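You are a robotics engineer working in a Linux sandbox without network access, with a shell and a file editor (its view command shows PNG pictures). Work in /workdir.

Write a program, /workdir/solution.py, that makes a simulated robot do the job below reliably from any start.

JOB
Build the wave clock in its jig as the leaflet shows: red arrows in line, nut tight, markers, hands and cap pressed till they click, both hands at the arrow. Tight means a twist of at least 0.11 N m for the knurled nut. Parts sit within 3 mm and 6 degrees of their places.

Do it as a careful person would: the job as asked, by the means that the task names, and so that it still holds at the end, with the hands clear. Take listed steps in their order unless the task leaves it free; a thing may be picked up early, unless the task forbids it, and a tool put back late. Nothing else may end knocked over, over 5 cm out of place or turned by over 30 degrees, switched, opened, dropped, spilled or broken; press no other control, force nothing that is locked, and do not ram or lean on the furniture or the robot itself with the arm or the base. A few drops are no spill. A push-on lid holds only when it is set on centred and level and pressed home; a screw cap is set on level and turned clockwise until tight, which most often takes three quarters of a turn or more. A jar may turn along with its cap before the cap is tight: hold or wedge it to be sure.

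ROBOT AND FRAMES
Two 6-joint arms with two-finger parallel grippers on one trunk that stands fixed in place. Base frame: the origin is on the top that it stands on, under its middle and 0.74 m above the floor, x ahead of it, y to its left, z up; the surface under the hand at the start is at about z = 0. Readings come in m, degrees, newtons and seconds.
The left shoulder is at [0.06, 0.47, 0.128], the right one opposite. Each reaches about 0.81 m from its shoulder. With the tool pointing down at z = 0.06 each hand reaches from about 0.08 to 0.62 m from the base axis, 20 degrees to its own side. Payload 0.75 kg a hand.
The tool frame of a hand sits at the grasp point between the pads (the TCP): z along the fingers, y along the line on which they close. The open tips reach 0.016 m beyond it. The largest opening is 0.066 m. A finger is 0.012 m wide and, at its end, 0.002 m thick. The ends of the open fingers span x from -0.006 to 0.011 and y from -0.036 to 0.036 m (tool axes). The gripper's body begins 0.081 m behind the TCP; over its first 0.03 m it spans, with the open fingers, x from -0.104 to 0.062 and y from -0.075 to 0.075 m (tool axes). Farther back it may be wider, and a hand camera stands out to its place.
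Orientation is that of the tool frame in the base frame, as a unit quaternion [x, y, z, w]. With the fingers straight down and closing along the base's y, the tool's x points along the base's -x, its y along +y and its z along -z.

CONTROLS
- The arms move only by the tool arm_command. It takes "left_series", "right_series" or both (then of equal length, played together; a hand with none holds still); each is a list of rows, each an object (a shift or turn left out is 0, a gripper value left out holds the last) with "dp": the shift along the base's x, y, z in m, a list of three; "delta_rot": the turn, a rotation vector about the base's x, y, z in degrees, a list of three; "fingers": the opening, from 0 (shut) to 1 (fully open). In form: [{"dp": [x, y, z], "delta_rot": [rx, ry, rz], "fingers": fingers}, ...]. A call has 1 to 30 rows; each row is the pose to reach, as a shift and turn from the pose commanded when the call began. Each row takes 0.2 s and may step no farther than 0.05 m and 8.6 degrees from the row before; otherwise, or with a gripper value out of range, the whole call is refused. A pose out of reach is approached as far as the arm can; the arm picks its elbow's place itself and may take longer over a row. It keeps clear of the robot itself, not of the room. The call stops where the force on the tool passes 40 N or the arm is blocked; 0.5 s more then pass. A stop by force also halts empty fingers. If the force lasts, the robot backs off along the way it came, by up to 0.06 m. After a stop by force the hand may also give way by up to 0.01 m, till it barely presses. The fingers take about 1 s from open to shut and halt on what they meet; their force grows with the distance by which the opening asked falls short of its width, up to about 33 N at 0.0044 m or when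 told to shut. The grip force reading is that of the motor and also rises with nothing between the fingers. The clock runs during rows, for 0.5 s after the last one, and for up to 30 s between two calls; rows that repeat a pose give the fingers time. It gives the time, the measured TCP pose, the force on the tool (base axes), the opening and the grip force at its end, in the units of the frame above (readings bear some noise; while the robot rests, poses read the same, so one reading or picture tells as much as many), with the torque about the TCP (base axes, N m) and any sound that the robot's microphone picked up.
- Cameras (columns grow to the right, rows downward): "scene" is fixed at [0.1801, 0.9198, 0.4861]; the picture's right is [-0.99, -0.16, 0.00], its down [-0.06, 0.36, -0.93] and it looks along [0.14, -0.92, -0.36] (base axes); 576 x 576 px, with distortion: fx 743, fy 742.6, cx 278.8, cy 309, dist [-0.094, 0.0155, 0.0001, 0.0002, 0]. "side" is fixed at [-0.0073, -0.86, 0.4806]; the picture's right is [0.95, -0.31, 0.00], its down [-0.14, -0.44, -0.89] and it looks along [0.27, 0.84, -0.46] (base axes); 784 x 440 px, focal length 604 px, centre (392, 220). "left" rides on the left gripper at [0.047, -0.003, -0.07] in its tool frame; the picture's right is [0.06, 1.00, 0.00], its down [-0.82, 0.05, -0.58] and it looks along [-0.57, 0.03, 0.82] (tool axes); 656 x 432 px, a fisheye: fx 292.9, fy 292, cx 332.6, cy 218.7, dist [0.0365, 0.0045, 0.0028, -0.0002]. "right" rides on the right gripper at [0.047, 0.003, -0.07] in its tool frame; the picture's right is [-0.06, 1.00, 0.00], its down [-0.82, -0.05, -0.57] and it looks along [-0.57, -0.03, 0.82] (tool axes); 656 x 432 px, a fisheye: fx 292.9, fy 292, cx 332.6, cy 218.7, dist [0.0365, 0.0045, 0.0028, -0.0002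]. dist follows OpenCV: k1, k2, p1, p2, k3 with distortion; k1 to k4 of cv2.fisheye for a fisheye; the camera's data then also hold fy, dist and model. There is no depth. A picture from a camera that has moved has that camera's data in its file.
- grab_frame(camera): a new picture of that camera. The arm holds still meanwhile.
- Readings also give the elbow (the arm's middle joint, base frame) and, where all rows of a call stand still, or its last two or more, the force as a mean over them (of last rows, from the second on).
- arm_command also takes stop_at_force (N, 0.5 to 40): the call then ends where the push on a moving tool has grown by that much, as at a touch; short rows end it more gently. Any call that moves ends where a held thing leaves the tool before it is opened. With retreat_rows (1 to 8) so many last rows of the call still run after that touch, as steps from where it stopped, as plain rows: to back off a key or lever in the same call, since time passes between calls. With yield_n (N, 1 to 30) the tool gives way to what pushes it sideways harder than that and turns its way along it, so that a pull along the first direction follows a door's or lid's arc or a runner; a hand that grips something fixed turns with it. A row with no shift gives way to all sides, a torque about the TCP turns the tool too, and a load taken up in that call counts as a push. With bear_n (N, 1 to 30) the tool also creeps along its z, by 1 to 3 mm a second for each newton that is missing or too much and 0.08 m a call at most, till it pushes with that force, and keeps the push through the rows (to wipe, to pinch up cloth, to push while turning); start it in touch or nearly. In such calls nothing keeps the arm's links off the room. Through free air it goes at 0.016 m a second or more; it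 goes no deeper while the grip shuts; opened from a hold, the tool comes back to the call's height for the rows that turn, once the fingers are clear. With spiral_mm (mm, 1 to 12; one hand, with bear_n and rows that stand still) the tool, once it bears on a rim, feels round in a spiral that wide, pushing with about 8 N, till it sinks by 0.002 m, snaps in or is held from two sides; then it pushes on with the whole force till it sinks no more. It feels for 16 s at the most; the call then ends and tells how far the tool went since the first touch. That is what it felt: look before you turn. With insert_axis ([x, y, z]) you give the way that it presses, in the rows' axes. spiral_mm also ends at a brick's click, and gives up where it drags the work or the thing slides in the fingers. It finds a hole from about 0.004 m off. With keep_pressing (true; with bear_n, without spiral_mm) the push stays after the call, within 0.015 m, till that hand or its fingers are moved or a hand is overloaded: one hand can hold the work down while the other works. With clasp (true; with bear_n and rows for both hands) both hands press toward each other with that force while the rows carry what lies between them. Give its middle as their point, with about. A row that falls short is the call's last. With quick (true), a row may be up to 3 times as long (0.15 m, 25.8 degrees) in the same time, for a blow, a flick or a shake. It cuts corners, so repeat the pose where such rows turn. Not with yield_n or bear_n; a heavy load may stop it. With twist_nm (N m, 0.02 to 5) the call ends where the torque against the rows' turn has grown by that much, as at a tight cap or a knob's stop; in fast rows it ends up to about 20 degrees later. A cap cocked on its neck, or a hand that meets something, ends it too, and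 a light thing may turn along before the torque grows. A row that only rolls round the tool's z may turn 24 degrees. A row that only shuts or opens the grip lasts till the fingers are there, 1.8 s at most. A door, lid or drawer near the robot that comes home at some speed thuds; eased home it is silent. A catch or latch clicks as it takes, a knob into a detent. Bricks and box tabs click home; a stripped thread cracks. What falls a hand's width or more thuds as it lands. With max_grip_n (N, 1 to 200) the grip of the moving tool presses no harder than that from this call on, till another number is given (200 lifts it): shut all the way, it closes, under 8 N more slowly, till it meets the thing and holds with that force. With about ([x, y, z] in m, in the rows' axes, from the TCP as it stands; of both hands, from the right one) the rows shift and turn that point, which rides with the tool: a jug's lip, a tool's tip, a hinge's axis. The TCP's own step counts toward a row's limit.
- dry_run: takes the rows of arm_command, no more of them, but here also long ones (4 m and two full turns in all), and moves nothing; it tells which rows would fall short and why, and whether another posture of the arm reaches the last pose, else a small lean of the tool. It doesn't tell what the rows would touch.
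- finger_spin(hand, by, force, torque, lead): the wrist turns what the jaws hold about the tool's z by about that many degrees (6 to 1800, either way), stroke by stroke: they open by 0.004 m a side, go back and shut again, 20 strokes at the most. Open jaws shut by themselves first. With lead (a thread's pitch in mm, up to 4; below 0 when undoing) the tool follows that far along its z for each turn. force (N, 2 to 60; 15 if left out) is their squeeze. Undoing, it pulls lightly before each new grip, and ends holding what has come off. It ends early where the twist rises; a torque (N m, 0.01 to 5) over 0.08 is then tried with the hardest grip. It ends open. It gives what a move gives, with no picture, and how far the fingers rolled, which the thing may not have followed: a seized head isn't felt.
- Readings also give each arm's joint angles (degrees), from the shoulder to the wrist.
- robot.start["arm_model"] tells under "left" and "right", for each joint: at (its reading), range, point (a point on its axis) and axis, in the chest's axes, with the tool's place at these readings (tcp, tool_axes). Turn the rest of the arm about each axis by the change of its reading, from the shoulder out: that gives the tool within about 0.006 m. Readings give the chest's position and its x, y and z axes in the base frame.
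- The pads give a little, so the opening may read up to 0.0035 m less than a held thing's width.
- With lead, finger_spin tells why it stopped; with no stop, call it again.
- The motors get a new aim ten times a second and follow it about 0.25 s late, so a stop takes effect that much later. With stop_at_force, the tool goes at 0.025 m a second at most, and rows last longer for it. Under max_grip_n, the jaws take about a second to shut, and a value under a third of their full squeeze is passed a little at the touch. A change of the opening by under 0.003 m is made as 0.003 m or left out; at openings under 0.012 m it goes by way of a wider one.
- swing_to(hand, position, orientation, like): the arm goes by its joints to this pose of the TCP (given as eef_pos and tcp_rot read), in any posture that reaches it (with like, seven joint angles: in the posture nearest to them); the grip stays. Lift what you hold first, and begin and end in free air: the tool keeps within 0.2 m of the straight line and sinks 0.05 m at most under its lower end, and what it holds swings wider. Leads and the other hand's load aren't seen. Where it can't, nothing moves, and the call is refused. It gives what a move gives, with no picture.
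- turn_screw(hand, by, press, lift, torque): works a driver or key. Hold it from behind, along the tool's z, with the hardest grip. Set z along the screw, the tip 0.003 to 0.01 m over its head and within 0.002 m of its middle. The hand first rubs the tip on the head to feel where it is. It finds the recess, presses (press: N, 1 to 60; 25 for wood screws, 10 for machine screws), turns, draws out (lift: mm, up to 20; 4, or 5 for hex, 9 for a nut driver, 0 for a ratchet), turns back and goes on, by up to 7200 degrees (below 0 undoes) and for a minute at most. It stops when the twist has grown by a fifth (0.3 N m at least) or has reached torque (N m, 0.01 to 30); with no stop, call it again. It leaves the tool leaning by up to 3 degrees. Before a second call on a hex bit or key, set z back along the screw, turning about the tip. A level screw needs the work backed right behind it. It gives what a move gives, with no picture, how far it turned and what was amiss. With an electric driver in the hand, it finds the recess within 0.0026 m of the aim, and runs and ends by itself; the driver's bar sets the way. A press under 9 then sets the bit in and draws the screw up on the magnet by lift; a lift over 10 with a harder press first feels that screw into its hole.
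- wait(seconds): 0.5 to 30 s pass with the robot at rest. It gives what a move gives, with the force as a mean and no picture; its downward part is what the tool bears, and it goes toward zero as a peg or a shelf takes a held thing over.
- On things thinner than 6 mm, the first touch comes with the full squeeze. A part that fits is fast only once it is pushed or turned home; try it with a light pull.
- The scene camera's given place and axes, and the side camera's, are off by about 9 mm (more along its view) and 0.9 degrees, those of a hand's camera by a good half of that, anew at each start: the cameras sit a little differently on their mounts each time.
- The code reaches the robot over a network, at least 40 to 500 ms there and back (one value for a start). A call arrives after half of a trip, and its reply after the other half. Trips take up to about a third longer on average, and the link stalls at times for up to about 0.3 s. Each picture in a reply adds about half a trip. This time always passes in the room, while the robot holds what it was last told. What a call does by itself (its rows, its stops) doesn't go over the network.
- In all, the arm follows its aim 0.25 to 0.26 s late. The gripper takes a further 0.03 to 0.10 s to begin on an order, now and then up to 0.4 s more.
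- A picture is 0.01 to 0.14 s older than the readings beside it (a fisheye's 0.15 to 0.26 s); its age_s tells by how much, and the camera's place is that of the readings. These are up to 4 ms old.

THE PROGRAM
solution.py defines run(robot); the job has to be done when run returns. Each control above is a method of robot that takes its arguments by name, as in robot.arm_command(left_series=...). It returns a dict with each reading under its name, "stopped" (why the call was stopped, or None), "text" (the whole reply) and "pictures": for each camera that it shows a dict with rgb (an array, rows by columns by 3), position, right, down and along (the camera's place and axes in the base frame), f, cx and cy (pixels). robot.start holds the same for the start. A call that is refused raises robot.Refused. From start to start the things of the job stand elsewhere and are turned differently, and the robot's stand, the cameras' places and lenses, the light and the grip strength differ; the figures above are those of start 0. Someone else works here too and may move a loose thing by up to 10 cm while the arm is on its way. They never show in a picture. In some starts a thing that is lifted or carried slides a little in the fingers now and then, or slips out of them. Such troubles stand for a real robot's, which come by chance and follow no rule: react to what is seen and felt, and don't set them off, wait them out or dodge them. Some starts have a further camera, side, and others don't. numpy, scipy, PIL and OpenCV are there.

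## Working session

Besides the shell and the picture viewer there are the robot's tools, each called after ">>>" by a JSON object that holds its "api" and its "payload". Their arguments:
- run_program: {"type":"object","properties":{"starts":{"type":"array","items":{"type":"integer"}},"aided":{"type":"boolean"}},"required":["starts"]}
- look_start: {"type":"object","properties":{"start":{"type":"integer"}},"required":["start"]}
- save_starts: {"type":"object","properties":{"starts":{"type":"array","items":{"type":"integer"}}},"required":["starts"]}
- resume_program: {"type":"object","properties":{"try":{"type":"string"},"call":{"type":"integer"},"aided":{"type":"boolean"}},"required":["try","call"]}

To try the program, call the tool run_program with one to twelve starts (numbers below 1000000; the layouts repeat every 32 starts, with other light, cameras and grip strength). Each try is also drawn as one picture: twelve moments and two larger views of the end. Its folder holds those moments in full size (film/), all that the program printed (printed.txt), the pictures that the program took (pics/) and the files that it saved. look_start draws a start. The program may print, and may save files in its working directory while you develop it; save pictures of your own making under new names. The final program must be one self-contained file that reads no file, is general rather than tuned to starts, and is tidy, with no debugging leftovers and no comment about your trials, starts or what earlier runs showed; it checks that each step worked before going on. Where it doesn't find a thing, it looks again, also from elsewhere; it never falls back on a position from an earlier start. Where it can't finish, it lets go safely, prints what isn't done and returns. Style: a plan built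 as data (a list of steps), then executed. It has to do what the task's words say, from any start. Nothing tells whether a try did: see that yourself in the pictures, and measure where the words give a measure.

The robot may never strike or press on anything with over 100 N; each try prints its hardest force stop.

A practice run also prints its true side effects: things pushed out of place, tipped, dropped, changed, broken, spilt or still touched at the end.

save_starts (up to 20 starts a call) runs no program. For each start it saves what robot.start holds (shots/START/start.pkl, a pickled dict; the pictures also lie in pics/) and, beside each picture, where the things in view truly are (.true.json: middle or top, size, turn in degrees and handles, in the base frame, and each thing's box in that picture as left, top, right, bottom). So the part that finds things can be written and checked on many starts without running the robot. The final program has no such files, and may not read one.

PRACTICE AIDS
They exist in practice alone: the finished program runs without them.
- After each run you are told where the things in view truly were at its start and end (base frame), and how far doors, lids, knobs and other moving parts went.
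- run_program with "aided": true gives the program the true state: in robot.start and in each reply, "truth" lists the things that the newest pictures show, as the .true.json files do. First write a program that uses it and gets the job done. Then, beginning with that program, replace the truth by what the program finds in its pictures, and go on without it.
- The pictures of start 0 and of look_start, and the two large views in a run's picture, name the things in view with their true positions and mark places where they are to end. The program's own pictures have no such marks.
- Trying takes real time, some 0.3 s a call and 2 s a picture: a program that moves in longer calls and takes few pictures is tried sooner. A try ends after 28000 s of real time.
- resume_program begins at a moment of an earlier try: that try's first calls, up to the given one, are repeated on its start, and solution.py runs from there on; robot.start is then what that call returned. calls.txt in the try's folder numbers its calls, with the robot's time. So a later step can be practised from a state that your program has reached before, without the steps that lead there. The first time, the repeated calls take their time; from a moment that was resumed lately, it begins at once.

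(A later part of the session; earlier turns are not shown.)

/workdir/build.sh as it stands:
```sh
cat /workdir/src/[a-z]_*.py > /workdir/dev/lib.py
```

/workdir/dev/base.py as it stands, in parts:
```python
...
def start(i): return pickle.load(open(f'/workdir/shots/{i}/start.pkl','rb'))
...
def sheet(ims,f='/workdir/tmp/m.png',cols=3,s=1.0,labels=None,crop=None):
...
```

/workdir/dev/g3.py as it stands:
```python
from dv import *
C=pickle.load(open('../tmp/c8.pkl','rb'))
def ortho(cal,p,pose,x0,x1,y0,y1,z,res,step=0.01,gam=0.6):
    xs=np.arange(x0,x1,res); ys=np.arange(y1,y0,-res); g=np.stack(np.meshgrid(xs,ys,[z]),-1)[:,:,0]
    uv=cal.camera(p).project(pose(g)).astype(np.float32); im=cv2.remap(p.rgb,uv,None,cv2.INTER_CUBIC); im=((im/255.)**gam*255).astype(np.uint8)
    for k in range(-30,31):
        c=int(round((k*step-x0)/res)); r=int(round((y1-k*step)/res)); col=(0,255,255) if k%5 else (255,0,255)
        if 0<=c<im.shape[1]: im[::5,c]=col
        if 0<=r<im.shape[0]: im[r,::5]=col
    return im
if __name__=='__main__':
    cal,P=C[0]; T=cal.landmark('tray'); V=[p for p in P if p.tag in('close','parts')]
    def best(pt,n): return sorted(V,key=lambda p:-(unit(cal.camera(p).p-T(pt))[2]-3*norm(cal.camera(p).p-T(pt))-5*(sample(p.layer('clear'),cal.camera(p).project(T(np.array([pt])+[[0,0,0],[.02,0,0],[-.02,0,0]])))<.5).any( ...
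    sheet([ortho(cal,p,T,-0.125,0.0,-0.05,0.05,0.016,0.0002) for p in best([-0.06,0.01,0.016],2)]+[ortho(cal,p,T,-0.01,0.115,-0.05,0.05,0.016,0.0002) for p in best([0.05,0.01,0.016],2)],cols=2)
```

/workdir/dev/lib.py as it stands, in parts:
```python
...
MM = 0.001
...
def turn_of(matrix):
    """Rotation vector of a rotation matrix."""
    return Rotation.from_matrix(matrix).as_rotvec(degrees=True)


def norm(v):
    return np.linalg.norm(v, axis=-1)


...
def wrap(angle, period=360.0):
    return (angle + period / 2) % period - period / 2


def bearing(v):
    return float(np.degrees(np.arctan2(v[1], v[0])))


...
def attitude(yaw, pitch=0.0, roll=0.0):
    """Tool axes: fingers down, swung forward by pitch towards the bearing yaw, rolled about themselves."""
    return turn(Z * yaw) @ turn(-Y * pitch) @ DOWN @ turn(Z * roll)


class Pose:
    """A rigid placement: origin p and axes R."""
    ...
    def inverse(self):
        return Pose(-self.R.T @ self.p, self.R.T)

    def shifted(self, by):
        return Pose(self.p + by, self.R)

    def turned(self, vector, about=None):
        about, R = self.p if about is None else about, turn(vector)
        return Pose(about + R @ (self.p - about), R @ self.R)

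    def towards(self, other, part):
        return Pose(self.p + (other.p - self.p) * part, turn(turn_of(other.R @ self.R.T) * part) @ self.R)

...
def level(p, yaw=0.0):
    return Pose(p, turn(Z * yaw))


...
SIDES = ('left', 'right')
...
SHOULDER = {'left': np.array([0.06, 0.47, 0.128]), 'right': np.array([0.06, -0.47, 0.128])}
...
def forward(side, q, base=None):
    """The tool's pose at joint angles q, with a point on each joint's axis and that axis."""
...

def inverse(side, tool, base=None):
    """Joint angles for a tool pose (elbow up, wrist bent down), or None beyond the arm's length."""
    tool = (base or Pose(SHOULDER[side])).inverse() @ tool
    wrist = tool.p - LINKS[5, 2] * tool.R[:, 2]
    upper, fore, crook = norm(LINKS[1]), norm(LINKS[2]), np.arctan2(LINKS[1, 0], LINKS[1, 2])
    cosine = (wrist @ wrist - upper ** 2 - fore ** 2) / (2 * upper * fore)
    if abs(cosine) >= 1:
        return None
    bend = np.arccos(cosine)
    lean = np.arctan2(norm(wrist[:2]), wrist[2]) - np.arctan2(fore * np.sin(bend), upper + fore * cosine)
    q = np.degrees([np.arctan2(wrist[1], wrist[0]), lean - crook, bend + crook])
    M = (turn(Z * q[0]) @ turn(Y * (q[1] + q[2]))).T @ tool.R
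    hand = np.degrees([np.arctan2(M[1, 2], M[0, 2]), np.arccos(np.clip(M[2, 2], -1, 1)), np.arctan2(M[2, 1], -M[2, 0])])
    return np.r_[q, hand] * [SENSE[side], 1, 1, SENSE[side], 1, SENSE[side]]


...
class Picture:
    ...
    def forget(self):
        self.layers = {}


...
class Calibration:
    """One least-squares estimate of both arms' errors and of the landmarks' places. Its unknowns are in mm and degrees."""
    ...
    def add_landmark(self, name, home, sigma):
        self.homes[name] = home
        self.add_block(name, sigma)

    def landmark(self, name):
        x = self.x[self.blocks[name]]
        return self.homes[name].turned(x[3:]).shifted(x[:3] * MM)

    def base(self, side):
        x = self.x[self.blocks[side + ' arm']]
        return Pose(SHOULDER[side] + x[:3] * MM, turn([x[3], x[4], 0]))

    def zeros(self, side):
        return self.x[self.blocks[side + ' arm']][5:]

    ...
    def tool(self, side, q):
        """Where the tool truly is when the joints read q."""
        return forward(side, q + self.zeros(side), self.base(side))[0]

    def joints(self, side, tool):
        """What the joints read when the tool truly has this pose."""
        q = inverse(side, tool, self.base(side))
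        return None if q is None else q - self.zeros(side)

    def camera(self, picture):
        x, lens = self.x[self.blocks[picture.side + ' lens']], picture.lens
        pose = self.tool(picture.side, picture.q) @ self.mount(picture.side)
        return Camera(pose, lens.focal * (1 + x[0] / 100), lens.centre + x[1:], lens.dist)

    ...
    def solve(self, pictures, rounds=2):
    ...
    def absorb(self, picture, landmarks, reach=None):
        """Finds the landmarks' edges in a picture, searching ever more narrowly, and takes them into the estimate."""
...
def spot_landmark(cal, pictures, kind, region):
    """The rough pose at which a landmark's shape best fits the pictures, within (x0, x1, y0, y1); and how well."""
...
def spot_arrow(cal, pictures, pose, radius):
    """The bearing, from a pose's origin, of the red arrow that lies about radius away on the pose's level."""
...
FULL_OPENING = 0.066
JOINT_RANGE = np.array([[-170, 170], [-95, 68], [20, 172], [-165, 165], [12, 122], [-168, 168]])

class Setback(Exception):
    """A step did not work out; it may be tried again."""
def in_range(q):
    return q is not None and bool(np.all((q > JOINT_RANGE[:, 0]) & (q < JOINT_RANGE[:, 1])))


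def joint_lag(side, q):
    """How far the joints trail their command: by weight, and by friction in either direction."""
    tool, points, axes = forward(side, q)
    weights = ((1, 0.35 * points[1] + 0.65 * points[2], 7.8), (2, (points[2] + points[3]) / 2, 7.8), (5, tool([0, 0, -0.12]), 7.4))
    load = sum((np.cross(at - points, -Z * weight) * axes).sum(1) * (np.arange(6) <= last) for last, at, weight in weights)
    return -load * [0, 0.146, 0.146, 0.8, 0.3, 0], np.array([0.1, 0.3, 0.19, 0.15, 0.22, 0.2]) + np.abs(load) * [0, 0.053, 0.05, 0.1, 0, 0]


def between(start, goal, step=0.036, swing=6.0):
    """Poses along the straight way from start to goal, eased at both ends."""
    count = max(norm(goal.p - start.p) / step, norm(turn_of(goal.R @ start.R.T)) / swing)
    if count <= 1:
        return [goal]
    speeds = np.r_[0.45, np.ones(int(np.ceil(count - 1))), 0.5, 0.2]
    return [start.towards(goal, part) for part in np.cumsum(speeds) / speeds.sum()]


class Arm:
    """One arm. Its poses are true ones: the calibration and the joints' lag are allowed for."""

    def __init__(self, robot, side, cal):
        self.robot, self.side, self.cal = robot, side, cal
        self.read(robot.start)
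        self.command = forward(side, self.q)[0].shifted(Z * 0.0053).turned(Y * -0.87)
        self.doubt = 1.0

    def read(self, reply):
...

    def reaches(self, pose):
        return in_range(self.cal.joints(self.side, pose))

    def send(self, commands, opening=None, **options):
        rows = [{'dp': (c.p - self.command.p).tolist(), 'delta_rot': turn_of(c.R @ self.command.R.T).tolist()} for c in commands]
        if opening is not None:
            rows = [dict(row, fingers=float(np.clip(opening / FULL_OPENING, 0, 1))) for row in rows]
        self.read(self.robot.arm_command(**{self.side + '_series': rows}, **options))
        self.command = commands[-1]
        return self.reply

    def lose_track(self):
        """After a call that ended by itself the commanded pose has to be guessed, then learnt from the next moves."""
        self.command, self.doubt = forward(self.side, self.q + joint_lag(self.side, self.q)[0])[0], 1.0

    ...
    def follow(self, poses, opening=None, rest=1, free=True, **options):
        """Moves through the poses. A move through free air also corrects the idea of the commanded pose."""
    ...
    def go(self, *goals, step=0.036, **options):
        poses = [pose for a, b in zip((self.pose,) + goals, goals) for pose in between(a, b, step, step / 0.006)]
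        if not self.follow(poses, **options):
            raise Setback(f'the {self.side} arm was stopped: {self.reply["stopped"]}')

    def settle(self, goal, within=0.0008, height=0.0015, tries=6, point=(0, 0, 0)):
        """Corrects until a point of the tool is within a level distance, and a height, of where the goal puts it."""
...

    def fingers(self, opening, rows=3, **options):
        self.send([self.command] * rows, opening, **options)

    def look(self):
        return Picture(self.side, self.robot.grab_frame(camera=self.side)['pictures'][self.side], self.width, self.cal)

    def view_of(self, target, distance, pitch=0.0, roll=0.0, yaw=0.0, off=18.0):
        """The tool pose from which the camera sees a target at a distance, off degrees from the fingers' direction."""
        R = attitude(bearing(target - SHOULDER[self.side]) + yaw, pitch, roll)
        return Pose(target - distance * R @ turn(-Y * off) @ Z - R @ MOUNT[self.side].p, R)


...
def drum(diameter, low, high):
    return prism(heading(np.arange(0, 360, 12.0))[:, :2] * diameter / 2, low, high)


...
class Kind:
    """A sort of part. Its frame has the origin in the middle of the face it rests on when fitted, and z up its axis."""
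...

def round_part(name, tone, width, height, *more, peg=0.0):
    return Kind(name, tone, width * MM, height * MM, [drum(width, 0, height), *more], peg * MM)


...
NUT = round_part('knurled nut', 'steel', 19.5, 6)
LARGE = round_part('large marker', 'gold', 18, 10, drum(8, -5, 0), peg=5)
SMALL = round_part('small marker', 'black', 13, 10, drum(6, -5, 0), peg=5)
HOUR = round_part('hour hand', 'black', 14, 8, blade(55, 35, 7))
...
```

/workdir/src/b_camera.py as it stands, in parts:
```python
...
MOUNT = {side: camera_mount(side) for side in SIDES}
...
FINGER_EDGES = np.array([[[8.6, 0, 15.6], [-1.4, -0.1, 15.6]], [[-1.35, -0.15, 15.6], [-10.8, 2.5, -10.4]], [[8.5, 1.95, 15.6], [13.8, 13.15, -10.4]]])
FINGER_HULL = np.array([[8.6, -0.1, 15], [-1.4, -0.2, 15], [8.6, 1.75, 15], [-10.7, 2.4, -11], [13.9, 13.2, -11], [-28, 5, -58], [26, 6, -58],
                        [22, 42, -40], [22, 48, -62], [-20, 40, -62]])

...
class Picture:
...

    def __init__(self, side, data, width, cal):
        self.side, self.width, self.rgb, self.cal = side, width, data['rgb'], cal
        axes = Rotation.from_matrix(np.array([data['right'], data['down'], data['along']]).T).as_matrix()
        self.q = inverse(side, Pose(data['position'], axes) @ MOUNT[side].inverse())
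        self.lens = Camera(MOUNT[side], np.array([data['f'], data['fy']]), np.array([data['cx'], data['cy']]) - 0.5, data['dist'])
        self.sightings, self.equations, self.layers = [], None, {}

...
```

View /workdir/tmp/m.png

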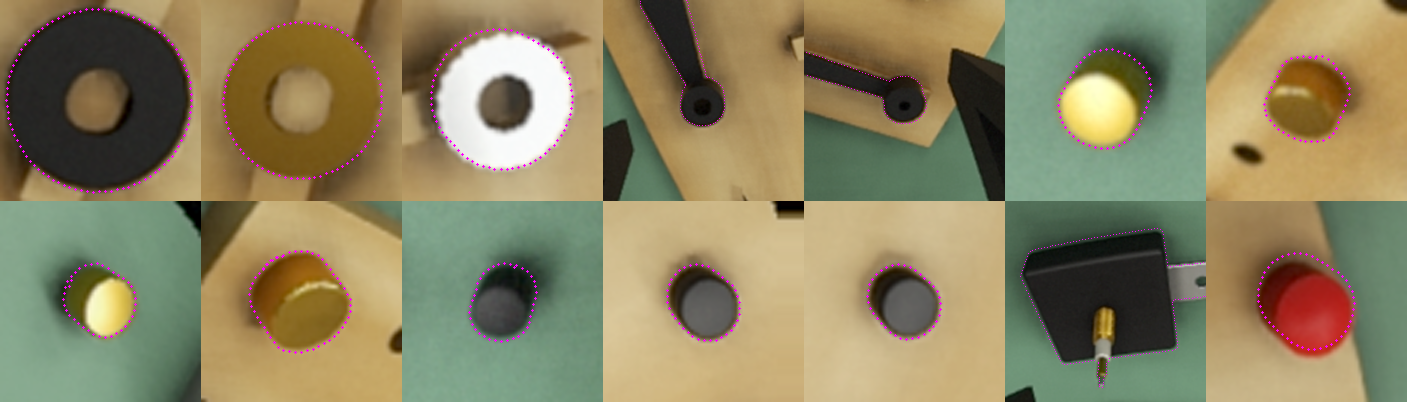

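```bash
cd /workdir/src; python3 - <<'EOF'
s=open('f_parts.py').read()
s=s.replace("""def round_part(name, tone, width, height, *more, peg=0.0):
    return Kind(name, tone, width * MM, height * MM, [drum(width, 0, height), *more], peg * MM)
""","""def round_part(name, tone, width, height, *more, peg=0.0, bevel=0.0):
    body = np.vstack([drum(width, bevel, height - bevel), drum(width - 2 * bevel, 0, height)]) if bevel else drum(width, 0, height)
    return Kind(name, tone, width * MM, height * MM, [body, *more], peg * MM)
""")
s=s.replace("round_part('large marker', 'gold', 18, 10, drum(8, -5, 0), peg=5)","round_part('large marker', 'gold', 17, 10, drum(7.6, -5, 0), peg=5, bevel=0.6)")
s=s.replace("round_part('small marker', 'black', 13, 10, drum(6, -5, 0), peg=5)","round_part('small marker', 'black', 13, 10, drum(5.8, -5, 0), peg=5, bevel=0.6)")
open('f_parts.py','w').write(s)
EOF
cat > /workdir/dev/hx.py <<'EOF'
# practice harness
import sys,time,pickle,os
from lib import *
import lib
class Rec:
    def __init__(s,r,n=0): s.r=r; s.start=r.start; s.n=n; s.Refused=r.Refused; s.f=open('replies.txt','w')
    def __getattr__(s,name):
        def f(**k):
            o=getattr(s.r,name)(**k); s.n+=1
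            if name!='grab_frame':
                opts={a:b for a,b in k.items() if 'series' not in a}; s.f.write(f'#{s.n} {name} {opts} {[len(b) for a,b in k.items() if "series" in a]}\n{o["text"]}\n'); s.f.flush()
            return o
        return f
def save(name,robot,state,arms):
    for a in arms.values(): a.robot=None
    for p in arms['left'].cal.pictures: p.forget()
    pickle.dump((robot.n,state),open(f'ck_{name}.pkl','wb'))
    for a in arms.values(): a.robot=robot
    print('checkpoint',name,'call',robot.n)
def load(path,robot):
    n,state=pickle.load(open(path,'rb')); return Rec(robot,n),state
TOUR=[(0.2,-22,0,0),(0.2,10,70,-20),(0.2,5,-70,20),(0.18,25,0,35),(0.2,-10,100,40),(0.17,20,-20,-40)]
def calibrate(A,cal):
    L,R=A['left'],A['right']
    for a in A.values():
        a.go(Pose([0.33,SHOULDER[a.side][1]*0.9,0.24],attitude(0,-15,0)),opening=0.066,rest=2)
        for w in (0.066,0.018):
            a.fingers(w,5); cal.absorb(a.look(),['fingers'])
        a.fingers(0.066,2)
    def first(p,kind,region):
        pose,sc=spot_landmark(cal,[p],kind,region); n='disc' if kind=='dial' else kind
        cal.add_landmark(n,pose,[30,30,.01,.01,.01,8]); cal.absorb(p,[n])
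        if kind=='dial':
            pose=cal.landmark('disc'); cal.add_landmark('dial',level(pose.p,spot_arrow(cal,[p],pose,0.07)),[30,30,.01,.01,.01,8]); p.sightings=[]; cal.absorb(p,['dial'],5)
    def tour(a,T,names,views):
        for v in views:
            g=a.view_of(T,*v)
            if g.p[2]<0.11: g=g.shifted(Z*(0.11-g.p[2]))
            if g.p[0]>0.45 or g([-0.1,0,-0.08])[0]>0.56 or norm(g.p[:2])<0.22 or not all(a.reaches(x) for x in between(a.pose,g)): continue
            a.go(g,rest=2); p=a.look(); cal.absorb(p,names); p.forget()
    L.go(L.view_of(np.array([0.27,0.31,0.04]),0.33,-5),rest=2); first(L.look(),'dial',(0.05,0.5,0.15,0.5))
    tour(L,cal.landmark('dial').p,['dial'],TOUR)
    L.go(L.view_of(np.array([0.29,0.05,0.02]),0.35,-5),rest=2); first(L.look(),'jig',(0.1,0.5,-0.1,0.2))
    tour(L,cal.landmark('jig').p+Z*0.02,['jig','dial'],TOUR)
    L.go(Pose([0.27,0.33,0.2],attitude(-30)))
    R.go(R.view_of(np.array([0.3,-0.19,0.01]),0.37,-10),rest=2); p=R.look(); first(p,'rack',(0.1,0.45,-0.4,-0.05)); first(p,'tray',(cal.landmark('rack').p[0]+0.06,0.6,-0.4,-0.05))
    tour(R,(cal.landmark('rack').p+cal.landmark('tray').p)/2,['rack','tray'],TOUR)
    tour(R,cal.landmark('rack').p,['rack','tray','jig'],TOUR[:3])
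    tour(R,cal.landmark('jig').p+Z*0.02,['rack','tray','jig'],TOUR)
    for p in cal.pictures:
        if not any(s.landmark=='fingers' for s in p.sightings): cal.absorb(p,['rack','tray','jig','dial']); p.forget()
    cal.solve(cal.pictures)
def to_mine(cal,T):
    tr={t['name']:np.array(t['centre']) for t in T}; tray=cal.landmark('tray')
    a=np.array([tr[k][:2] for k in('poured clock dial','rubber washer','brass washer','knurled nut')]); b=np.array([cal.landmark('dial').p[:2]]+[tray([x,-.025,0])[:2] for x in(-.09,-.03,.03)])
    A,B=a-a.mean(0),b-b.mean(0); yaw=np.degrees(np.arctan2((A[:,0]*B[:,1]-A[:,1]*B[:,0]).sum(),(A*B).sum())); P=level([0,0,0],yaw); P.p[:2]=b.mean(0)-P(np.r_[a.mean(0),0])[:2]; return P
def mm(v): return (np.asarray(v)*1000).round(1).tolist()
def note(o):
    skip=('left_','right_','chest','clock','left joints','right joints','truth')
    return [l for l in o['text'].split('\n') if l and not l.startswith(skip)]
EOF
sh ../build.sh; cd ..; cat > solution.py <<'EOF'
import sys; sys.path.insert(0,'/workdir/dev')
from hx import *
TIP=0.0156
def run(robot):
    robot=Rec(robot); cal=Calibration(); A={s:Arm(robot,s,cal) for s in SIDES}; L,R=A['left'],A['right']; pics={}
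    calibrate(A,cal); F=to_mine(cal,robot.start['truth'])
    save('cal',robot,(cal,A,F,robot.start['truth']),A)
    S=np.array([0.28,-0.1,0.13])
    R.go(Pose(S,attitude(55)))
    L.go(Pose([0.27,0.2,0.2],attitude(-50,35)),Pose([0.26,0.13,0.17],attitude(-70,50)),rest=2)
    for roll,w in((35,0.066),(-55,0.066),(-55,0.013),(125,0.013),(35,0.013)):
        R.go(Pose(S,attitude(55,0,roll)),opening=w,rest=3); pics[roll,w]=(L.look(),R.pose)
    L.go(Pose([0.27,0.33,0.2],attitude(-30)))
    rack=cal.landmark('rack'); m=rack([-0.02,0,0.012]); att=attitude(bearing(m-SHOULDER['right']))
    g=Pose(m+Z*(0.0025+TIP),att)
    def st(tag,goal): print(tag,mm(R.pose.p-goal.p),turn_of(R.pose.R@goal.R.T).round(1),'F',R.force,'w',R.width,R.reply['right_grip_force'],note(R.reply))
    R.go(g.shifted(Z*0.06),opening=0.026); R.go(g.shifted(Z*0.015),step=0.015); R.settle(g.shifted(Z*0.015)); pics['hover']=(R.look(),R.pose)
    R.go(g,step=0.006); st('down',g); R.settle(g,height=0.0007); st('settled',g); R.fingers(0,4); st('closed',g); pics['closed']=(R.look(),R.pose)
    R.go(g.shifted(Z*0.02),step=0.006); st('up',g); pics['up']=(R.look(),R.pose)
    R.go(Pose(S,attitude(55,0,-55)))
    L.go(Pose([0.27,0.2,0.2],attitude(-50,35)),Pose([0.27,0.02,0.14],attitude(-70,50)),rest=2); pics['show']=(L.look(),R.pose); pics['own']=(R.look(),R.pose)
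    L.go(Pose([0.27,0.2,0.2],attitude(-50,35)),Pose([0.27,0.33,0.2],attitude(-30)))
    save('marker',robot,(cal,A,F,robot.start['truth']),A)
    pickle.dump((cal,pics),open('pics.pkl','wb'))
    # touch the rack beside the hole
    h=g.shifted([0.012,0,0.005]); R.go(h.shifted(Z*0.03)); R.settle(h.shifted(Z*0.008))
    for dz in (4,2,0,-2,-4,-6,-9,-12):
        R.follow([R.pose],free=False) if 0 else R.send([R.command.shifted(-Z*0.0025)]*2); st('press',h)
    R.go(h.shifted(Z*0.01)); R.settle(h.shifted(Z*0.006))
    R.send([R.command.shifted(-Z*0.002*k) for k in range(1,12)],stop_at_force=5); st('stop5',h); R.lose_track()
    R.go(h.shifted(Z*0.01)); st('back',h.shifted(Z*0.01)); R.settle(h.shifted(Z*0.003))
    R.send([R.command]*10,bear_n=5); st('bear5',h); R.lose_track()
    R.go(h.shifted(Z*0.01)); st('back',h.shifted(Z*0.01))
    h=g.shifted([0.002,0.002,0.005]); R.settle(h.shifted(Z*0.002))
    R.send([R.command]*5,bear_n=10,spiral_mm=5); st('spiral',g); R.lose_track()
    R.fingers(0.026,4); st('open',g); R.go(g.shifted(Z*0.05)); st('back',g.shifted(Z*0.05))
EOF
```

```text
(no output)
```

>>> {"api": "run_program", "payload": {"starts": [7], "aided": true}}

```text
start 7: the program ran to its end; ended at 322 s after 173 calls; force stops 0; side effects: none; picture: runs/009_start7/film.png
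truly, at the start (base frame, m): clock movement middle [0.312, -0.411, 0.027], turned 35.0 degrees; poured clock dial middle [0.262, 0.298, 0.043], turned -95.0 degrees; rubber washer middle [0.407, -0.141, 0.018], turned -88.0 degrees; brass washer middle [0.408, -0.201, 0.017], turned -88.0 degrees; knurled nut middle [0.41, -0.261, 0.019], turned -88.0 degrees; large hour marker middle [0.095, -0.017, 0.008], turned -29.0 degrees; large hour marker middle [0.252, -0.17, 0.014], turned -90.0 degrees; large hour marker middle [0.21, -0.12, 0.008], turned -91.0 degrees; large hour marker middle [0.136, -0.248, 0.008], turned -51.0 degrees; small hour marker middle [0.292, -0.13, 0.014], turned -90.0 degrees; small hour marker middle [0.292, -0.17, 0.014], turned -90.0 degrees; small hour marker middle [0.292, -0.21, 0.014], turned -90.0 degrees; small hour marker middle [0.277, -0.317, 0.008], turned -36.0 degrees; small hour marker middle [0.394, -0.067, 0.008], turned 31.0 degrees; small hour marker middle [0.332, -0.17, 0.014], turned -90.0 degrees; small hour marker middle [0.332, -0.21, 0.014], turned -90.0 degrees
truly, at the end (base frame, m): clock movement middle [0.312, -0.411, 0.027], turned 35.0 degrees; poured clock dial middle [0.262, 0.298, 0.043], turned -95.0 degrees; rubber washer middle [0.407, -0.141, 0.018], turned -88.0 degrees; brass washer middle [0.408, -0.201, 0.017], turned -88.0 degrees; knurled nut middle [0.41, -0.261, 0.019], turned -88.0 degrees; large hour marker middle [0.095, -0.017, 0.008], turned -29.0 degrees; large hour marker middle [0.238, -0.159, 0.014], turned -93.0 degrees; large hour marker middle [0.188, -0.111, 0.009], turned -109.0 degrees; large hour marker middle [0.136, -0.248, 0.008], turned -51.0 degrees; small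 hour marker middle [0.276, -0.114, 0.014], turned -58.0 degrees; small hour marker middle [0.276, -0.155, 0.014], turned -40.0 degrees; small hour marker middle [0.279, -0.197, 0.014], turned -57.0 degrees; small hour marker middle [0.277, -0.317, 0.008], turned -36.0 degrees; small hour marker middle [0.394, -0.067, 0.008], turned 31.0 degrees; small hour marker middle [0.283, -0.145, 0.018], turned 14.0 degrees; small hour marker middle [0.32, -0.192, 0.014], turned -64.0 degrees
checkpoint cal call 66
down [-57.7, 84.6, 81.4] [   9.8   -6.2 -166.7] F [ 3.7  8.5 -0.1] w 0.0259 0.1 ['right hand out of reach, approached as far as the arm can: row 3 (row 3: joint 6 at its end (1 is at the shoulder); short by 0.004 m and 2.0 degrees)']
settled [-73.0, 87.8, 78.6] [  13.5   -6.9 -162. ] F [ 2.6  6.6 -1. ] w 0.0259 0.0 ['right hand out of reach, approached as far as the arm can: row 1 (row 1: joint 6 at its end (1 is at the shoulder); short by 0.005 m and 5.0 degrees)']
closed [-73.4, 87.9, 78.8] [  13.9   -7.2 -161.5] F [2.6 7.4 0. ] w 0.0 23.3 []
up [-85.7, 86.5, 70.7] [  17.9   -7.6 -156.6] F [ 2.4  8.3 -1.2] w 0.0 23.1 []
checkpoint marker call 135
press [-4.4, 0.4, 4.2] [-0.1  1.3  9.5] F [ 5.1  5.6 -1.4] w 0.0 23.2 []
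press [-3.6, 0.8, 3.9] [0.1 1.  9.5] F [ 3.5  4.9 -1. ] w 0.0 23.2 []
press [-3.3, 1.1, 3.4] [0.3 0.8 9.5] F [3.  3.3 0.5] w 0.0 23.1 []
press [-2.5, 1.9, 3.1] [0.6 0.6 9.5] F [0.7 1.9 2. ] w 0.0 23.4 []
press [-2.0, 2.2, 2.6] [0.7 0.4 9.5] F [0.1 1.  3.5] w 0.0 23.5 []
press [-2.1, 2.2, 2.6] [0.8 0.4 9.5] F [-0.8 -0.9 14. ] w 0.0 23.3 []
press [-2.1, 2.2, 2.6] [0.8 0.4 9.5] F [-1.7 -3.8 18.4] w 0.0 23.4 []
press [-2.0, 2.4, 2.6] [1.1 0.2 9.4] F [-3.6 -4.2 21. ] w 0.0 23.4 []
stop5 [2.3, 2.2, 1.1] [ 0.5 -0.4  1. ] F [-1.5 -0.6 -1.4] w 0.0 23.7 ["stopped in row 8 (right hand): the force on the tool changed by as much as was asked; the commanded pose now lies on the row's line, as far along as the tool got"]
back [-1.7, -2.4, -0.8] [-0.5  0.4  0.1] F [ 0.9  1.3 -4.9] w 0.0 23.8 []
bear5 [3.0, 3.1, -6.8] [ 0.4 -0.4  0.2] F [-0.4 -0.5 12.3] w 0.0 23.3 []
back [-1.8, -1.8, -6.1] [-0.4  0.5 -0.4] F [ 2.4  3.7 -3.5] w 0.0 23.2 []
spiral [5.2, 4.3, -2.0] [ 0.8 -0.2  0.6] F [-1.7 -1.8  1.9] w 0.0 23.5 ['the right tool went since the first touch: [0.002, 0.0025, -0.0092]', 'stopped in row 5 (right hand): it sank and bears again, or is held from two sides; the commanded pose is now the measured one']
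open [6.8, 3.2, -1.8] [ 0.7 -0.4  0.5] F [-0.2  0.1 -0.2] w 0.0259 0.0 []
back [-0.1, -1.4, -1.5] [-0.   0.2 -0.2] F [ 0.   0.6 -5. ] w 0.0259 0.1 []
```

```bash
cd /workdir/dev; cat > g7.py <<'EOF'
from g3 import *
cal,pics=pickle.load(open('../runs/009_start7/pics.pkl','rb')); ims=[]
for k in ((35,0.066),(-55,0.066),(-55,0.013),(35,0.013)):
    p,T=pics[k]; c=T.inverse()(cal.camera(p).p); print(k,c)
    if abs(c[0])>abs(c[1]): pose=T@Pose([0,0,0],np.c_[Y*np.sign(c[0])*-1,-Z,X*np.sign(c[0])])
    else: pose=T@Pose([0,0,0],np.c_[X,-Z,Y])
    ims.append(ortho(cal,p,pose,-.125,.125,-.03,.2,0,0.0005,0.025,0.45))
sheet(ims,cols=2)
EOF
python3 g7.py; grep -A22 '^#150' ../runs/009_start7/replies.txt | cut -c1-200; head -5 ../runs/009_start7/calls.txt | cut -c1-200
```

```text
(35, 0.066) [-0.056  0.307 -0.051]
(-55, 0.066) [-0.306 -0.056 -0.048]
(-55, 0.013) [-0.306 -0.059 -0.052]
(35, 0.013) [ 0.219 -0.217 -0.055]
#150 arm_command {} [2]
clock: 283.7
left_eef_pos: [0.267, 0.3302, 0.2026]
left_tcp_rot: [0.266, 0.964, -0.007, -0.008]
left_contact_force: [-0.4, 0.4, -0.2]
left_ft_torque: [0.01, 0.02, 0.02]
left_grip_width: 0.0656
left_grip_force: 0.1
left_joint angles: [33.2, -20.0, 0.0, 115.3, 1.1, 85.3, 2.1]
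left_elbow: [0.0209, 0.4949, 0.4299]
right_eef_pos: [0.3031, -0.1735, 0.0394]
right_tcp_rot: [-0.511, 0.859, 0.012, -0.024]
right_contact_force: [-1.7, -3.8, 18.4]
right_ft_torque: [-0.36, 0.21, 0.05]
right_grip_width: 0.0
right_grip_force: 23.4
right_joint angles: [49.5, 15.7, 0.0, 107.0, 2.5, 59.6, -13.2]
right_elbow: [0.1499, -0.3652, 0.401]
right joints allow a turn about the tool's z of: [180.0, -160.0]
chest position: [0.0, -0.0001, 0.1281]
chest axes: [[1.0, 0.0, 0.0002], [0.0, 1.0, -0.0001], [-0.0002, 0.0001, 1.0]]
#151 arm_command {} [2]
clock: 284.8
1 2.1 s arm_command
2 3.9 s arm_command
3 4.2 s grab_frame
4 6.8 s arm_command
5 7.0 s grab_frame
```

View /workdir/tmp/m.png

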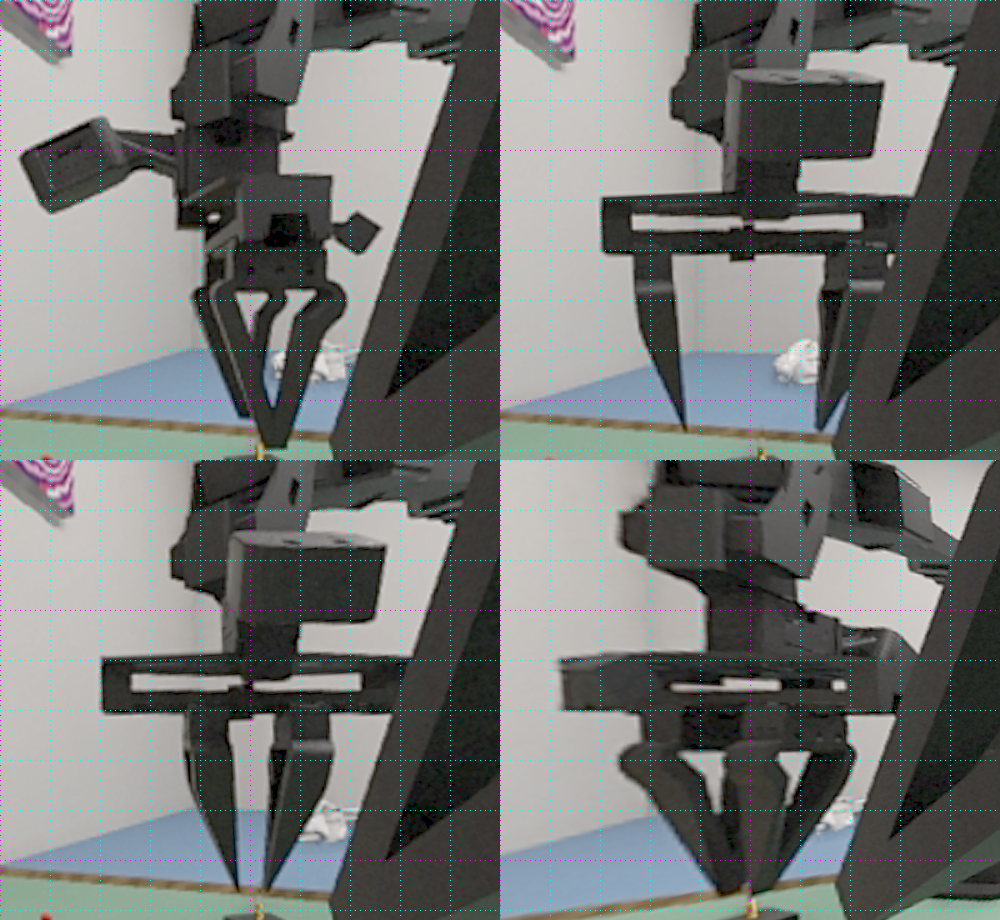

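```bash
cd /workdir
cd src; python3 - <<'EOF'
s=open('a_geometry.py').read()
s=s.replace('''def inverse(side, tool, base=None):
    """Joint angles for a tool pose (elbow up, wrist bent down), or None beyond the arm's length."""''','''def inverse(side, tool, base=None, wrist_down=True):
    """Joint angles for a tool pose (elbow up, wrist bent down or up), or None beyond the arm's length."""''')
s=s.replace('''    return np.r_[q, hand] *''','''    if not wrist_down:
        hand = wrap(hand * [1, -1, 1] + [180, 0, 180])
    return np.r_[q, hand] *''')
open('a_geometry.py','w').write(s)
s=open('c_calibration.py').read()
s=s.replace("def joints(self, side, tool):","def joints(self, side, tool, wrist_down=True):").replace("q = inverse(side, tool, self.base(side))","q = inverse(side, tool, self.base(side), wrist_down)")
open('c_calibration.py','w').write(s)
s=open('b_camera.py').read()
s=s.replace("def __init__(self, side, data, width, cal):","def __init__(self, side, data, width, cal, wrist_down=True):").replace("@ MOUNT[side].inverse())","@ MOUNT[side].inverse(), None, wrist_down)")
s=s.replace("""FINGER_HULL = np.array([[8.6, -0.1, 15], [-1.4, -0.2, 15], [8.6, 1.75, 15], [-10.7, 2.4, -11], [13.9, 13.2, -11], [-28, 5, -58], [26, 6, -58],
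                        [22, 42, -40], [22, 48, -62], [-20, 40, -62]])""","""FINGER_HULL = np.array([[8.6, 0, 15.6], [-1.4, -0.1, 15.6], [8.5, 1.95, 15.6], [-1.4, 1.95, 15.6], [-10.8, 2.5, -10.4], [13.8, 13.2, -10.4],
                        [-28, 7, -58], [36, 7, -58], [24, 25, -38], [36, 30, -58], [-28, 30, -58]])""")
open('b_camera.py','w').write(s)
s=open('e_arm.py').read()
a=s.index('def between('); b=s.index('class Arm:')
s=s[:a]+'''def eased(count):
    """Fractions of a way that takes about count steps, slow at both ends."""
    speeds = np.ones(1) if count <= 1 else np.r_[0.45, np.ones(int(np.ceil(count - 1))), 0.5, 0.2]
    return np.cumsum(speeds) / speeds.sum()


'''+s[b:]
s=s.replace("[-165, 165], [12, 122], [-168, 168]])","[-165, 165], [-100, 121], [-168, 168]])")
s=s.replace("(q < JOINT_RANGE[:, 1])))","(q < JOINT_RANGE[:, 1]))) and abs(q[4]) > 10")
a=s.index('    def reaches('); b=s.index('    def fingers(')
s=s[:a]+'''    def joints(self, pose):
        return self.cal.joints(self.side, pose, self.q[4] > 0)

    def reaches(self, pose):
        return in_range(self.joints(pose))

    def way(self, start, goal, step=0.036):
        """Poses along the straight line; the wrist turns as its joints allow. None if some are out of reach."""
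        first, last = self.joints(start), self.joints(goal)
        if first is None or not in_range(last):
            return None
        swing = np.abs(last - first)[3:].max()
        poses = [start.towards(goal, part) for part in eased(max(norm(goal.p - start.p) / step, norm(turn_of(goal.R @ start.R.T)) / 6.5))]
        if swing > 60 or not all(map(self.reaches, poses[2:])):
            parts = eased(max(norm(goal.p - start.p) / step, swing / 6.5))
            poses = [Pose(start.p + part * (goal.p - start.p), self.cal.tool(self.side, first + part * (last - first)).R) for part in parts]
        return poses if all(map(self.reaches, poses[2:])) else None

    def send(self, commands, opening=None, **options):
        rows = [{'dp': (c.p - self.command.p).tolist(), 'delta_rot': turn_of(c.R @ self.command.R.T).tolist()} for c in commands]
        if opening is not None:
            rows = [dict(row, fingers=float(np.clip(opening / FULL_OPENING, 0, 1))) for row in rows]
        self.command = commands[-1]
        return self.note(self.robot.arm_command(**{self.side + '_series': rows}, **options), 'bear_n' in options)

    def note(self, reply, adrift=False):
        """Takes in a reply. After a call that steered itself, the commanded pose is guessed and then learnt anew."""
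        self.read(reply)
        self.cut_short = bool(reply['stopped']) or 'out of reach' in reply['text']
        if 'is now the measured one' in reply['text']:
            self.command, self.doubt = forward(self.side, self.q)[0], 0.3
        elif adrift or self.cut_short:
            self.command, self.doubt = forward(self.side, self.q + joint_lag(self.side, self.q)[0])[0], 1.0
        return reply

    def commands_for(self, poses):
        """The commands that take the tool through these poses, and the one that then holds it still."""
        commands, before, way = [], self.q, np.zeros(6)
        for pose in poses:
            q = self.joints(pose)
            if q is None:
                raise Setback(f'the {self.side} arm cannot reach {pose.p.round(3)}')
            moving = np.abs(q - before) > [0.025, 0.04, 0.04, 0.08, 0.08, 0.15]
            way, before = np.where(moving, np.sign(q - before), way), np.where(moving, q, before)
            sag, friction = joint_lag(self.side, q)
            goal, last = forward(self.side, q + sag + way * friction)[0], (commands or [self.command])[-1]
            pieces = int(max(norm(goal.p - last.p) / 0.049, norm(turn_of(goal.R @ last.R.T)) / 8.4)) + 1
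            commands += [last.towards(goal, (k + 1) / pieces) for k in range(pieces)]
        return commands, forward(self.side, q + sag + 0.3 * way * friction)[0]

    def follow(self, poses, opening=None, rest=1, free=True, **options):
        """Moves through the poses. A move through free air also corrects the idea of the commanded pose."""
        commands, holding = self.commands_for(poses)
        commands += commands[-1:] * 2 + [holding] * rest
        for k in range(0, len(commands), 30):
            self.send(commands[k:k + 30], opening, **options)
            if self.cut_short:
                return False
        if free:
            miss = forward(self.side, self.q)[0], forward(self.side, self.joints(poses[-1]))[0]
            self.command = self.command.shifted(self.doubt * (miss[0].p - miss[1].p)).turned(self.doubt * turn_of(miss[0].R @ miss[1].R.T))
            self.doubt = max(0.25, self.doubt * 0.6)
        return True

    def go(self, *goals, step=0.036, **options):
        ways = [self.way(a, b, step) for a, b in zip((self.pose,) + goals, goals)]
        if None in ways:
            raise Setback(f'the {self.side} arm has no way to {goals[-1].p.round(3)}')
        if not self.follow(sum(ways, []), **options):
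            raise Setback(f'the {self.side} arm was stopped: {self.reply["stopped"] or "out of reach"}')

    def settle(self, goal, within=0.0006, height=0.0012, tries=6):
        """Corrects until the tool is within a level distance, and a height, of the goal."""
        for _ in range(tries):
            miss = self.pose.p - goal.p
            if norm(miss[:2]) < within and abs(miss[2]) < height:
                return True
            self.go(goal)
        return False

'''+s[b:]
s=s.replace("self.width, self.cal)","self.width, self.cal, self.q[4] > 0)")
open('e_arm.py','w').write(s)
s=open('../dev/hx.py').read()
s=s.replace("not all(a.reaches(x) for x in between(a.pose,g))","a.way(a.pose,g) is None")
s+='''
TIP=0.0156
def resume(path,robot):
    robot,state=load(path,robot)
    for a in state[1].values(): a.robot=robot; a.read(robot.start)
    return robot,state
def st(a,tag,goal): print(tag,mm(a.pose.p-goal.p),turn_of(a.pose.R@goal.R.T).round(1),'F',a.force,'w',a.width,a.reply[a.side+'_grip_force'],[t[:130] for t in note(a.reply)] or '')
'''
open('../dev/hx.py','w').write(s)
EOF
sh ../build.sh; cd ..; cat > solution.py <<'EOF'
import sys; sys.path.insert(0,'/workdir/dev')
from hx import *
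def run(robot):
    robot,(cal,A,F,T)=resume('/workdir/runs/009_start7/ck_cal.pkl',robot); L,R=A['left'],A['right']; pics={}
    S=np.array([0.28,-0.1,0.13])
    rack=cal.landmark('rack'); m=rack([-0.02,0,0.012]); att=attitude(bearing(m-SHOULDER['right']))
    g=Pose(m+Z*(0.002+TIP),att); R.go(Pose(S,att))
    R.go(g.shifted(Z*0.06),opening=0.026); R.go(g.shifted(Z*0.015),step=0.015); st(R,'hover',g); R.settle(g.shifted(Z*0.015)); pics['hover']=(R.look(),R.pose)
    R.go(g,step=0.006); st(R,'down',g); R.settle(g,height=0.0007); st(R,'settled',g); R.fingers(0,4); st(R,'closed',g); pics['closed']=(R.look(),R.pose)
    R.go(g.shifted(Z*0.02),step=0.006); st(R,'up',g); pics['up']=(R.look(),R.pose)
    R.go(Pose(S,attitude(55,0,-55)))
    L.go(Pose([0.27,0.2,0.2],attitude(-50,35)),Pose([0.27,0.02,0.14],attitude(-70,50)),rest=2); pics['show']=(L.look(),R.pose); pics['own']=(R.look(),R.pose)
    L.go(Pose([0.27,0.2,0.2],attitude(-50,35)),Pose([0.27,0.33,0.2],attitude(-30)))
    R.go(Pose(S,att))
    h=g.shifted([0.012,0,0.005]); R.go(h.shifted(Z*0.03)); R.go(h.shifted(Z*0.004),step=0.008); R.settle(h.shifted(Z*0.004))
    for dz in range(7):
        R.send([R.command.shifted(-Z*0.0025)]*2); st(R,'press',h)
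    R.go(h.shifted(Z*0.01)); R.settle(h.shifted(Z*0.003)); pics['pressed']=(R.look(),R.pose)
    R.send([R.command]*10,bear_n=5); st(R,'bear5',h)
    R.go(R.pose.shifted(Z*0.01)); R.go(h.shifted(Z*0.01)); st(R,'back',h.shifted(Z*0.01))
    for off in ([0,0,0],[0.001,0,0],[0.002,0,0]):
        h=g.shifted(np.array(off)+Z*0.008); R.go(h); R.settle(h,0.0004); st(R,'over',g)
        R.go(h.shifted(-Z*0.011),step=0.003,free=False); st(R,'pushed',g); R.go(g.shifted(Z*0.012),step=0.006)
    h=g.shifted([0.002,0.002,0.005]); R.settle(h.shifted(Z*0.002)); t=R.reply['clock']
    R.send([R.command]*5,bear_n=10,spiral_mm=5); st(R,'spiral',g); print(R.reply['clock']-t)
    R.fingers(0.026,4); st(R,'open',g); R.go(g.shifted(Z*0.05)); st(R,'back',g.shifted(Z*0.05))
    for p in cal.pictures: p.forget()
    pickle.dump((cal,pics),open('pics.pkl','wb'))
EOF
```

```text
(no output)
```

>>> {"api": "resume_program", "payload": {"try": "009_start7", "call": 66}}

```text
start 7: the program ran to its end; ended at 269 s after 65 calls; force stops 0; side effects: none; picture: runs/010_start7/film.png
truly, at the start (base frame, m): clock movement middle [0.312, -0.411, 0.027], turned 35.0 degrees; poured clock dial middle [0.262, 0.298, 0.043], turned -95.0 degrees; rubber washer middle [0.407, -0.141, 0.018], turned -88.0 degrees; brass washer middle [0.408, -0.201, 0.017], turned -88.0 degrees; knurled nut middle [0.41, -0.261, 0.019], turned -88.0 degrees; large hour marker middle [0.095, -0.017, 0.008], turned -29.0 degrees; large hour marker middle [0.252, -0.17, 0.014], turned -90.0 degrees; large hour marker middle [0.21, -0.12, 0.008], turned -91.0 degrees; large hour marker middle [0.136, -0.248, 0.008], turned -51.0 degrees; small hour marker middle [0.292, -0.13, 0.014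], turned -90.0 degrees; small hour marker middle [0.292, -0.17, 0.014], turned -90.0 degrees; small hour marker middle [0.292, -0.21, 0.014], turned -90.0 degrees; small hour marker middle [0.277, -0.317, 0.008], turned -36.0 degrees; small hour marker middle [0.394, -0.067, 0.008], turned 31.0 degrees; small hour marker middle [0.332, -0.17, 0.014], turned -90.0 degrees; small hour marker middle [0.332, -0.21, 0.014], turned -90.0 degrees
truly, at the end (base frame, m): clock movement middle [0.312, -0.411, 0.027], turned 35.0 degrees; poured clock dial middle [0.262, 0.298, 0.043], turned -95.0 degrees; rubber washer middle [0.407, -0.141, 0.018], turned -88.0 degrees; brass washer middle [0.408, -0.201, 0.017], turned -88.0 degrees; knurled nut middle [0.41, -0.261, 0.019], turned -88.0 degrees; large hour marker middle [0.095, -0.017, 0.008], turned -29.0 degrees; large hour marker middle [0.252, -0.17, 0.014], turned -90.0 degrees; large hour marker middle [0.21, -0.12, 0.008], turned -91.0 degrees; large hour marker middle [0.136, -0.248, 0.008], turned -51.0 degrees; small hour marker middle [0.292, -0.13, 0.014], turned -90.0 degrees; small hour marker middle [0.292, -0.171, 0.014], turned -88.0 degrees; small hour marker middle [0.292, -0.21, 0.014], turned -90.0 degrees; small hour marker middle [0.277, -0.317, 0.008], turned -36.0 degrees; small hour marker middle [0.394, -0.067, 0.008], turned 31.0 degrees; small hour marker middle [0.332, -0.17, 0.014], turned -90.0 degrees; small hour marker middle [0.332, -0.21, 0.014], turned -90.0 degrees
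hover [-1.6, -0.7, 15.9] [-0.1  0.   0.2] F [-1.3 -1.4 -0.3] w 0.0256 0.0 
down [0.2, -0.3, -0.0] [-0.1  0.1 -0.2] F [ 0.6 -0.1  0.4] w 0.0256 0.0 
settled [0.2, -0.3, -0.0] [-0.1  0.1 -0.2] F [ 0.6 -0.1  0.4] w 0.0256 0.0 
closed [0.3, -0.2, 0.1] [-0.   0.1 -0.2] F [-1.3 -2.  -0.2] w 0.0112 30.0 
up [0.5, 0.9, 17.5] [-0.1 -0.1 -0. ] F [ 5.   6.5 -2.4] w 0.0112 29.7 
press [0.0, -0.1, 4.7] [ 0.  -0.1  0.1] F [-3.2 -3.3  1. ] w 0.0112 30.1 
press [0.9, 0.7, 4.5] [ 0.3 -0.4  0.1] F [-0.1 -0.3  2.3] w 0.0112 29.9 
press [1.3, 1.3, 1.0] [ 0.2 -0.3  0.1] F [-1.8 -1.6  1.3] w 0.0112 29.3 
press [1.8, 1.8, 0.5] [ 0.4 -0.4  0.1] F [-2.3 -2.3  7.6] w 0.0112 30.1 
press [2.3, 2.6, 0.4] [ 0.5 -0.5  0.1] F [-1.6 -3.1 10.1] w 0.0112 29.8 
press [3.2, 3.6, 0.4] [ 0.8 -0.8  0.2] F [-3.  -3.4 16.7] w 0.0112 29.8 
press [4.0, 4.6, 0.4] [ 1.1 -1.   0.2] F [-2.6 -2.1 22.3] w 0.0112 29.7 
bear5 [1.5, 1.7, 0.3] [ 0.9 -0.5 -0.3] F [1.2 1.8 2.6] w 0.0112 30.9 
back [-1.1, -0.8, -0.3] [-0.2 -0.2  0.2] F [ 1.1  1.5 -2.2] w 0.0112 30.0 
over [0.4, 0.5, 8.8] [-0.  -0.  -0.1] F [-0.7 -1.5 -0.5] w 0.0112 30.8 
pushed [0.4, 0.4, -0.2] [ 0.2 -0.2 -0.1] F [-1.2 -1.8  6.1] w 0.0112 29.9 
over [1.0, 0.2, 7.6] [ 0. -0. -0.] F [ 0.6  1.5 -0.7] w 0.0112 29.8 
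pushed [1.0, 0.0, -0.3] [ 0.2 -0.1 -0.1] F [0.4 0.5 8.2] w 0.0112 30.2 
over [1.7, 0.4, 7.9] [ 0.1 -0.   0.1] F [-0.7 -0.3 -1.7] w 0.0115 30.0 
pushed [1.8, 1.0, -0.4] [ 0.2 -0.1  0.2] F [-3.  -1.9  1.6] w 0.0115 30.1 
spiral [-0.5, -1.4, -0.8] [ 1.1 -1.   0.1] F [-1.8 -1.5  0.1] w 0.0115 29.4 ['the right tool went since the first touch: [-0.0044, -0.006, -0.0058]', 'stopped in row 5 (right hand): it sank and bears again, or is held from two sides; the commanded pose is now the measured one']
7.5
open [-0.4, -1.4, -0.7] [ 1.1 -1.   0.1] F [ 0.1 -0.2 -1.8] w 0.0256 0.2 
back [2.7, 2.6, 4.4] [ 0.6 -0.4  0.1] F [ 0.3 -0.3 -2.3] w 0.0256 0.0
```

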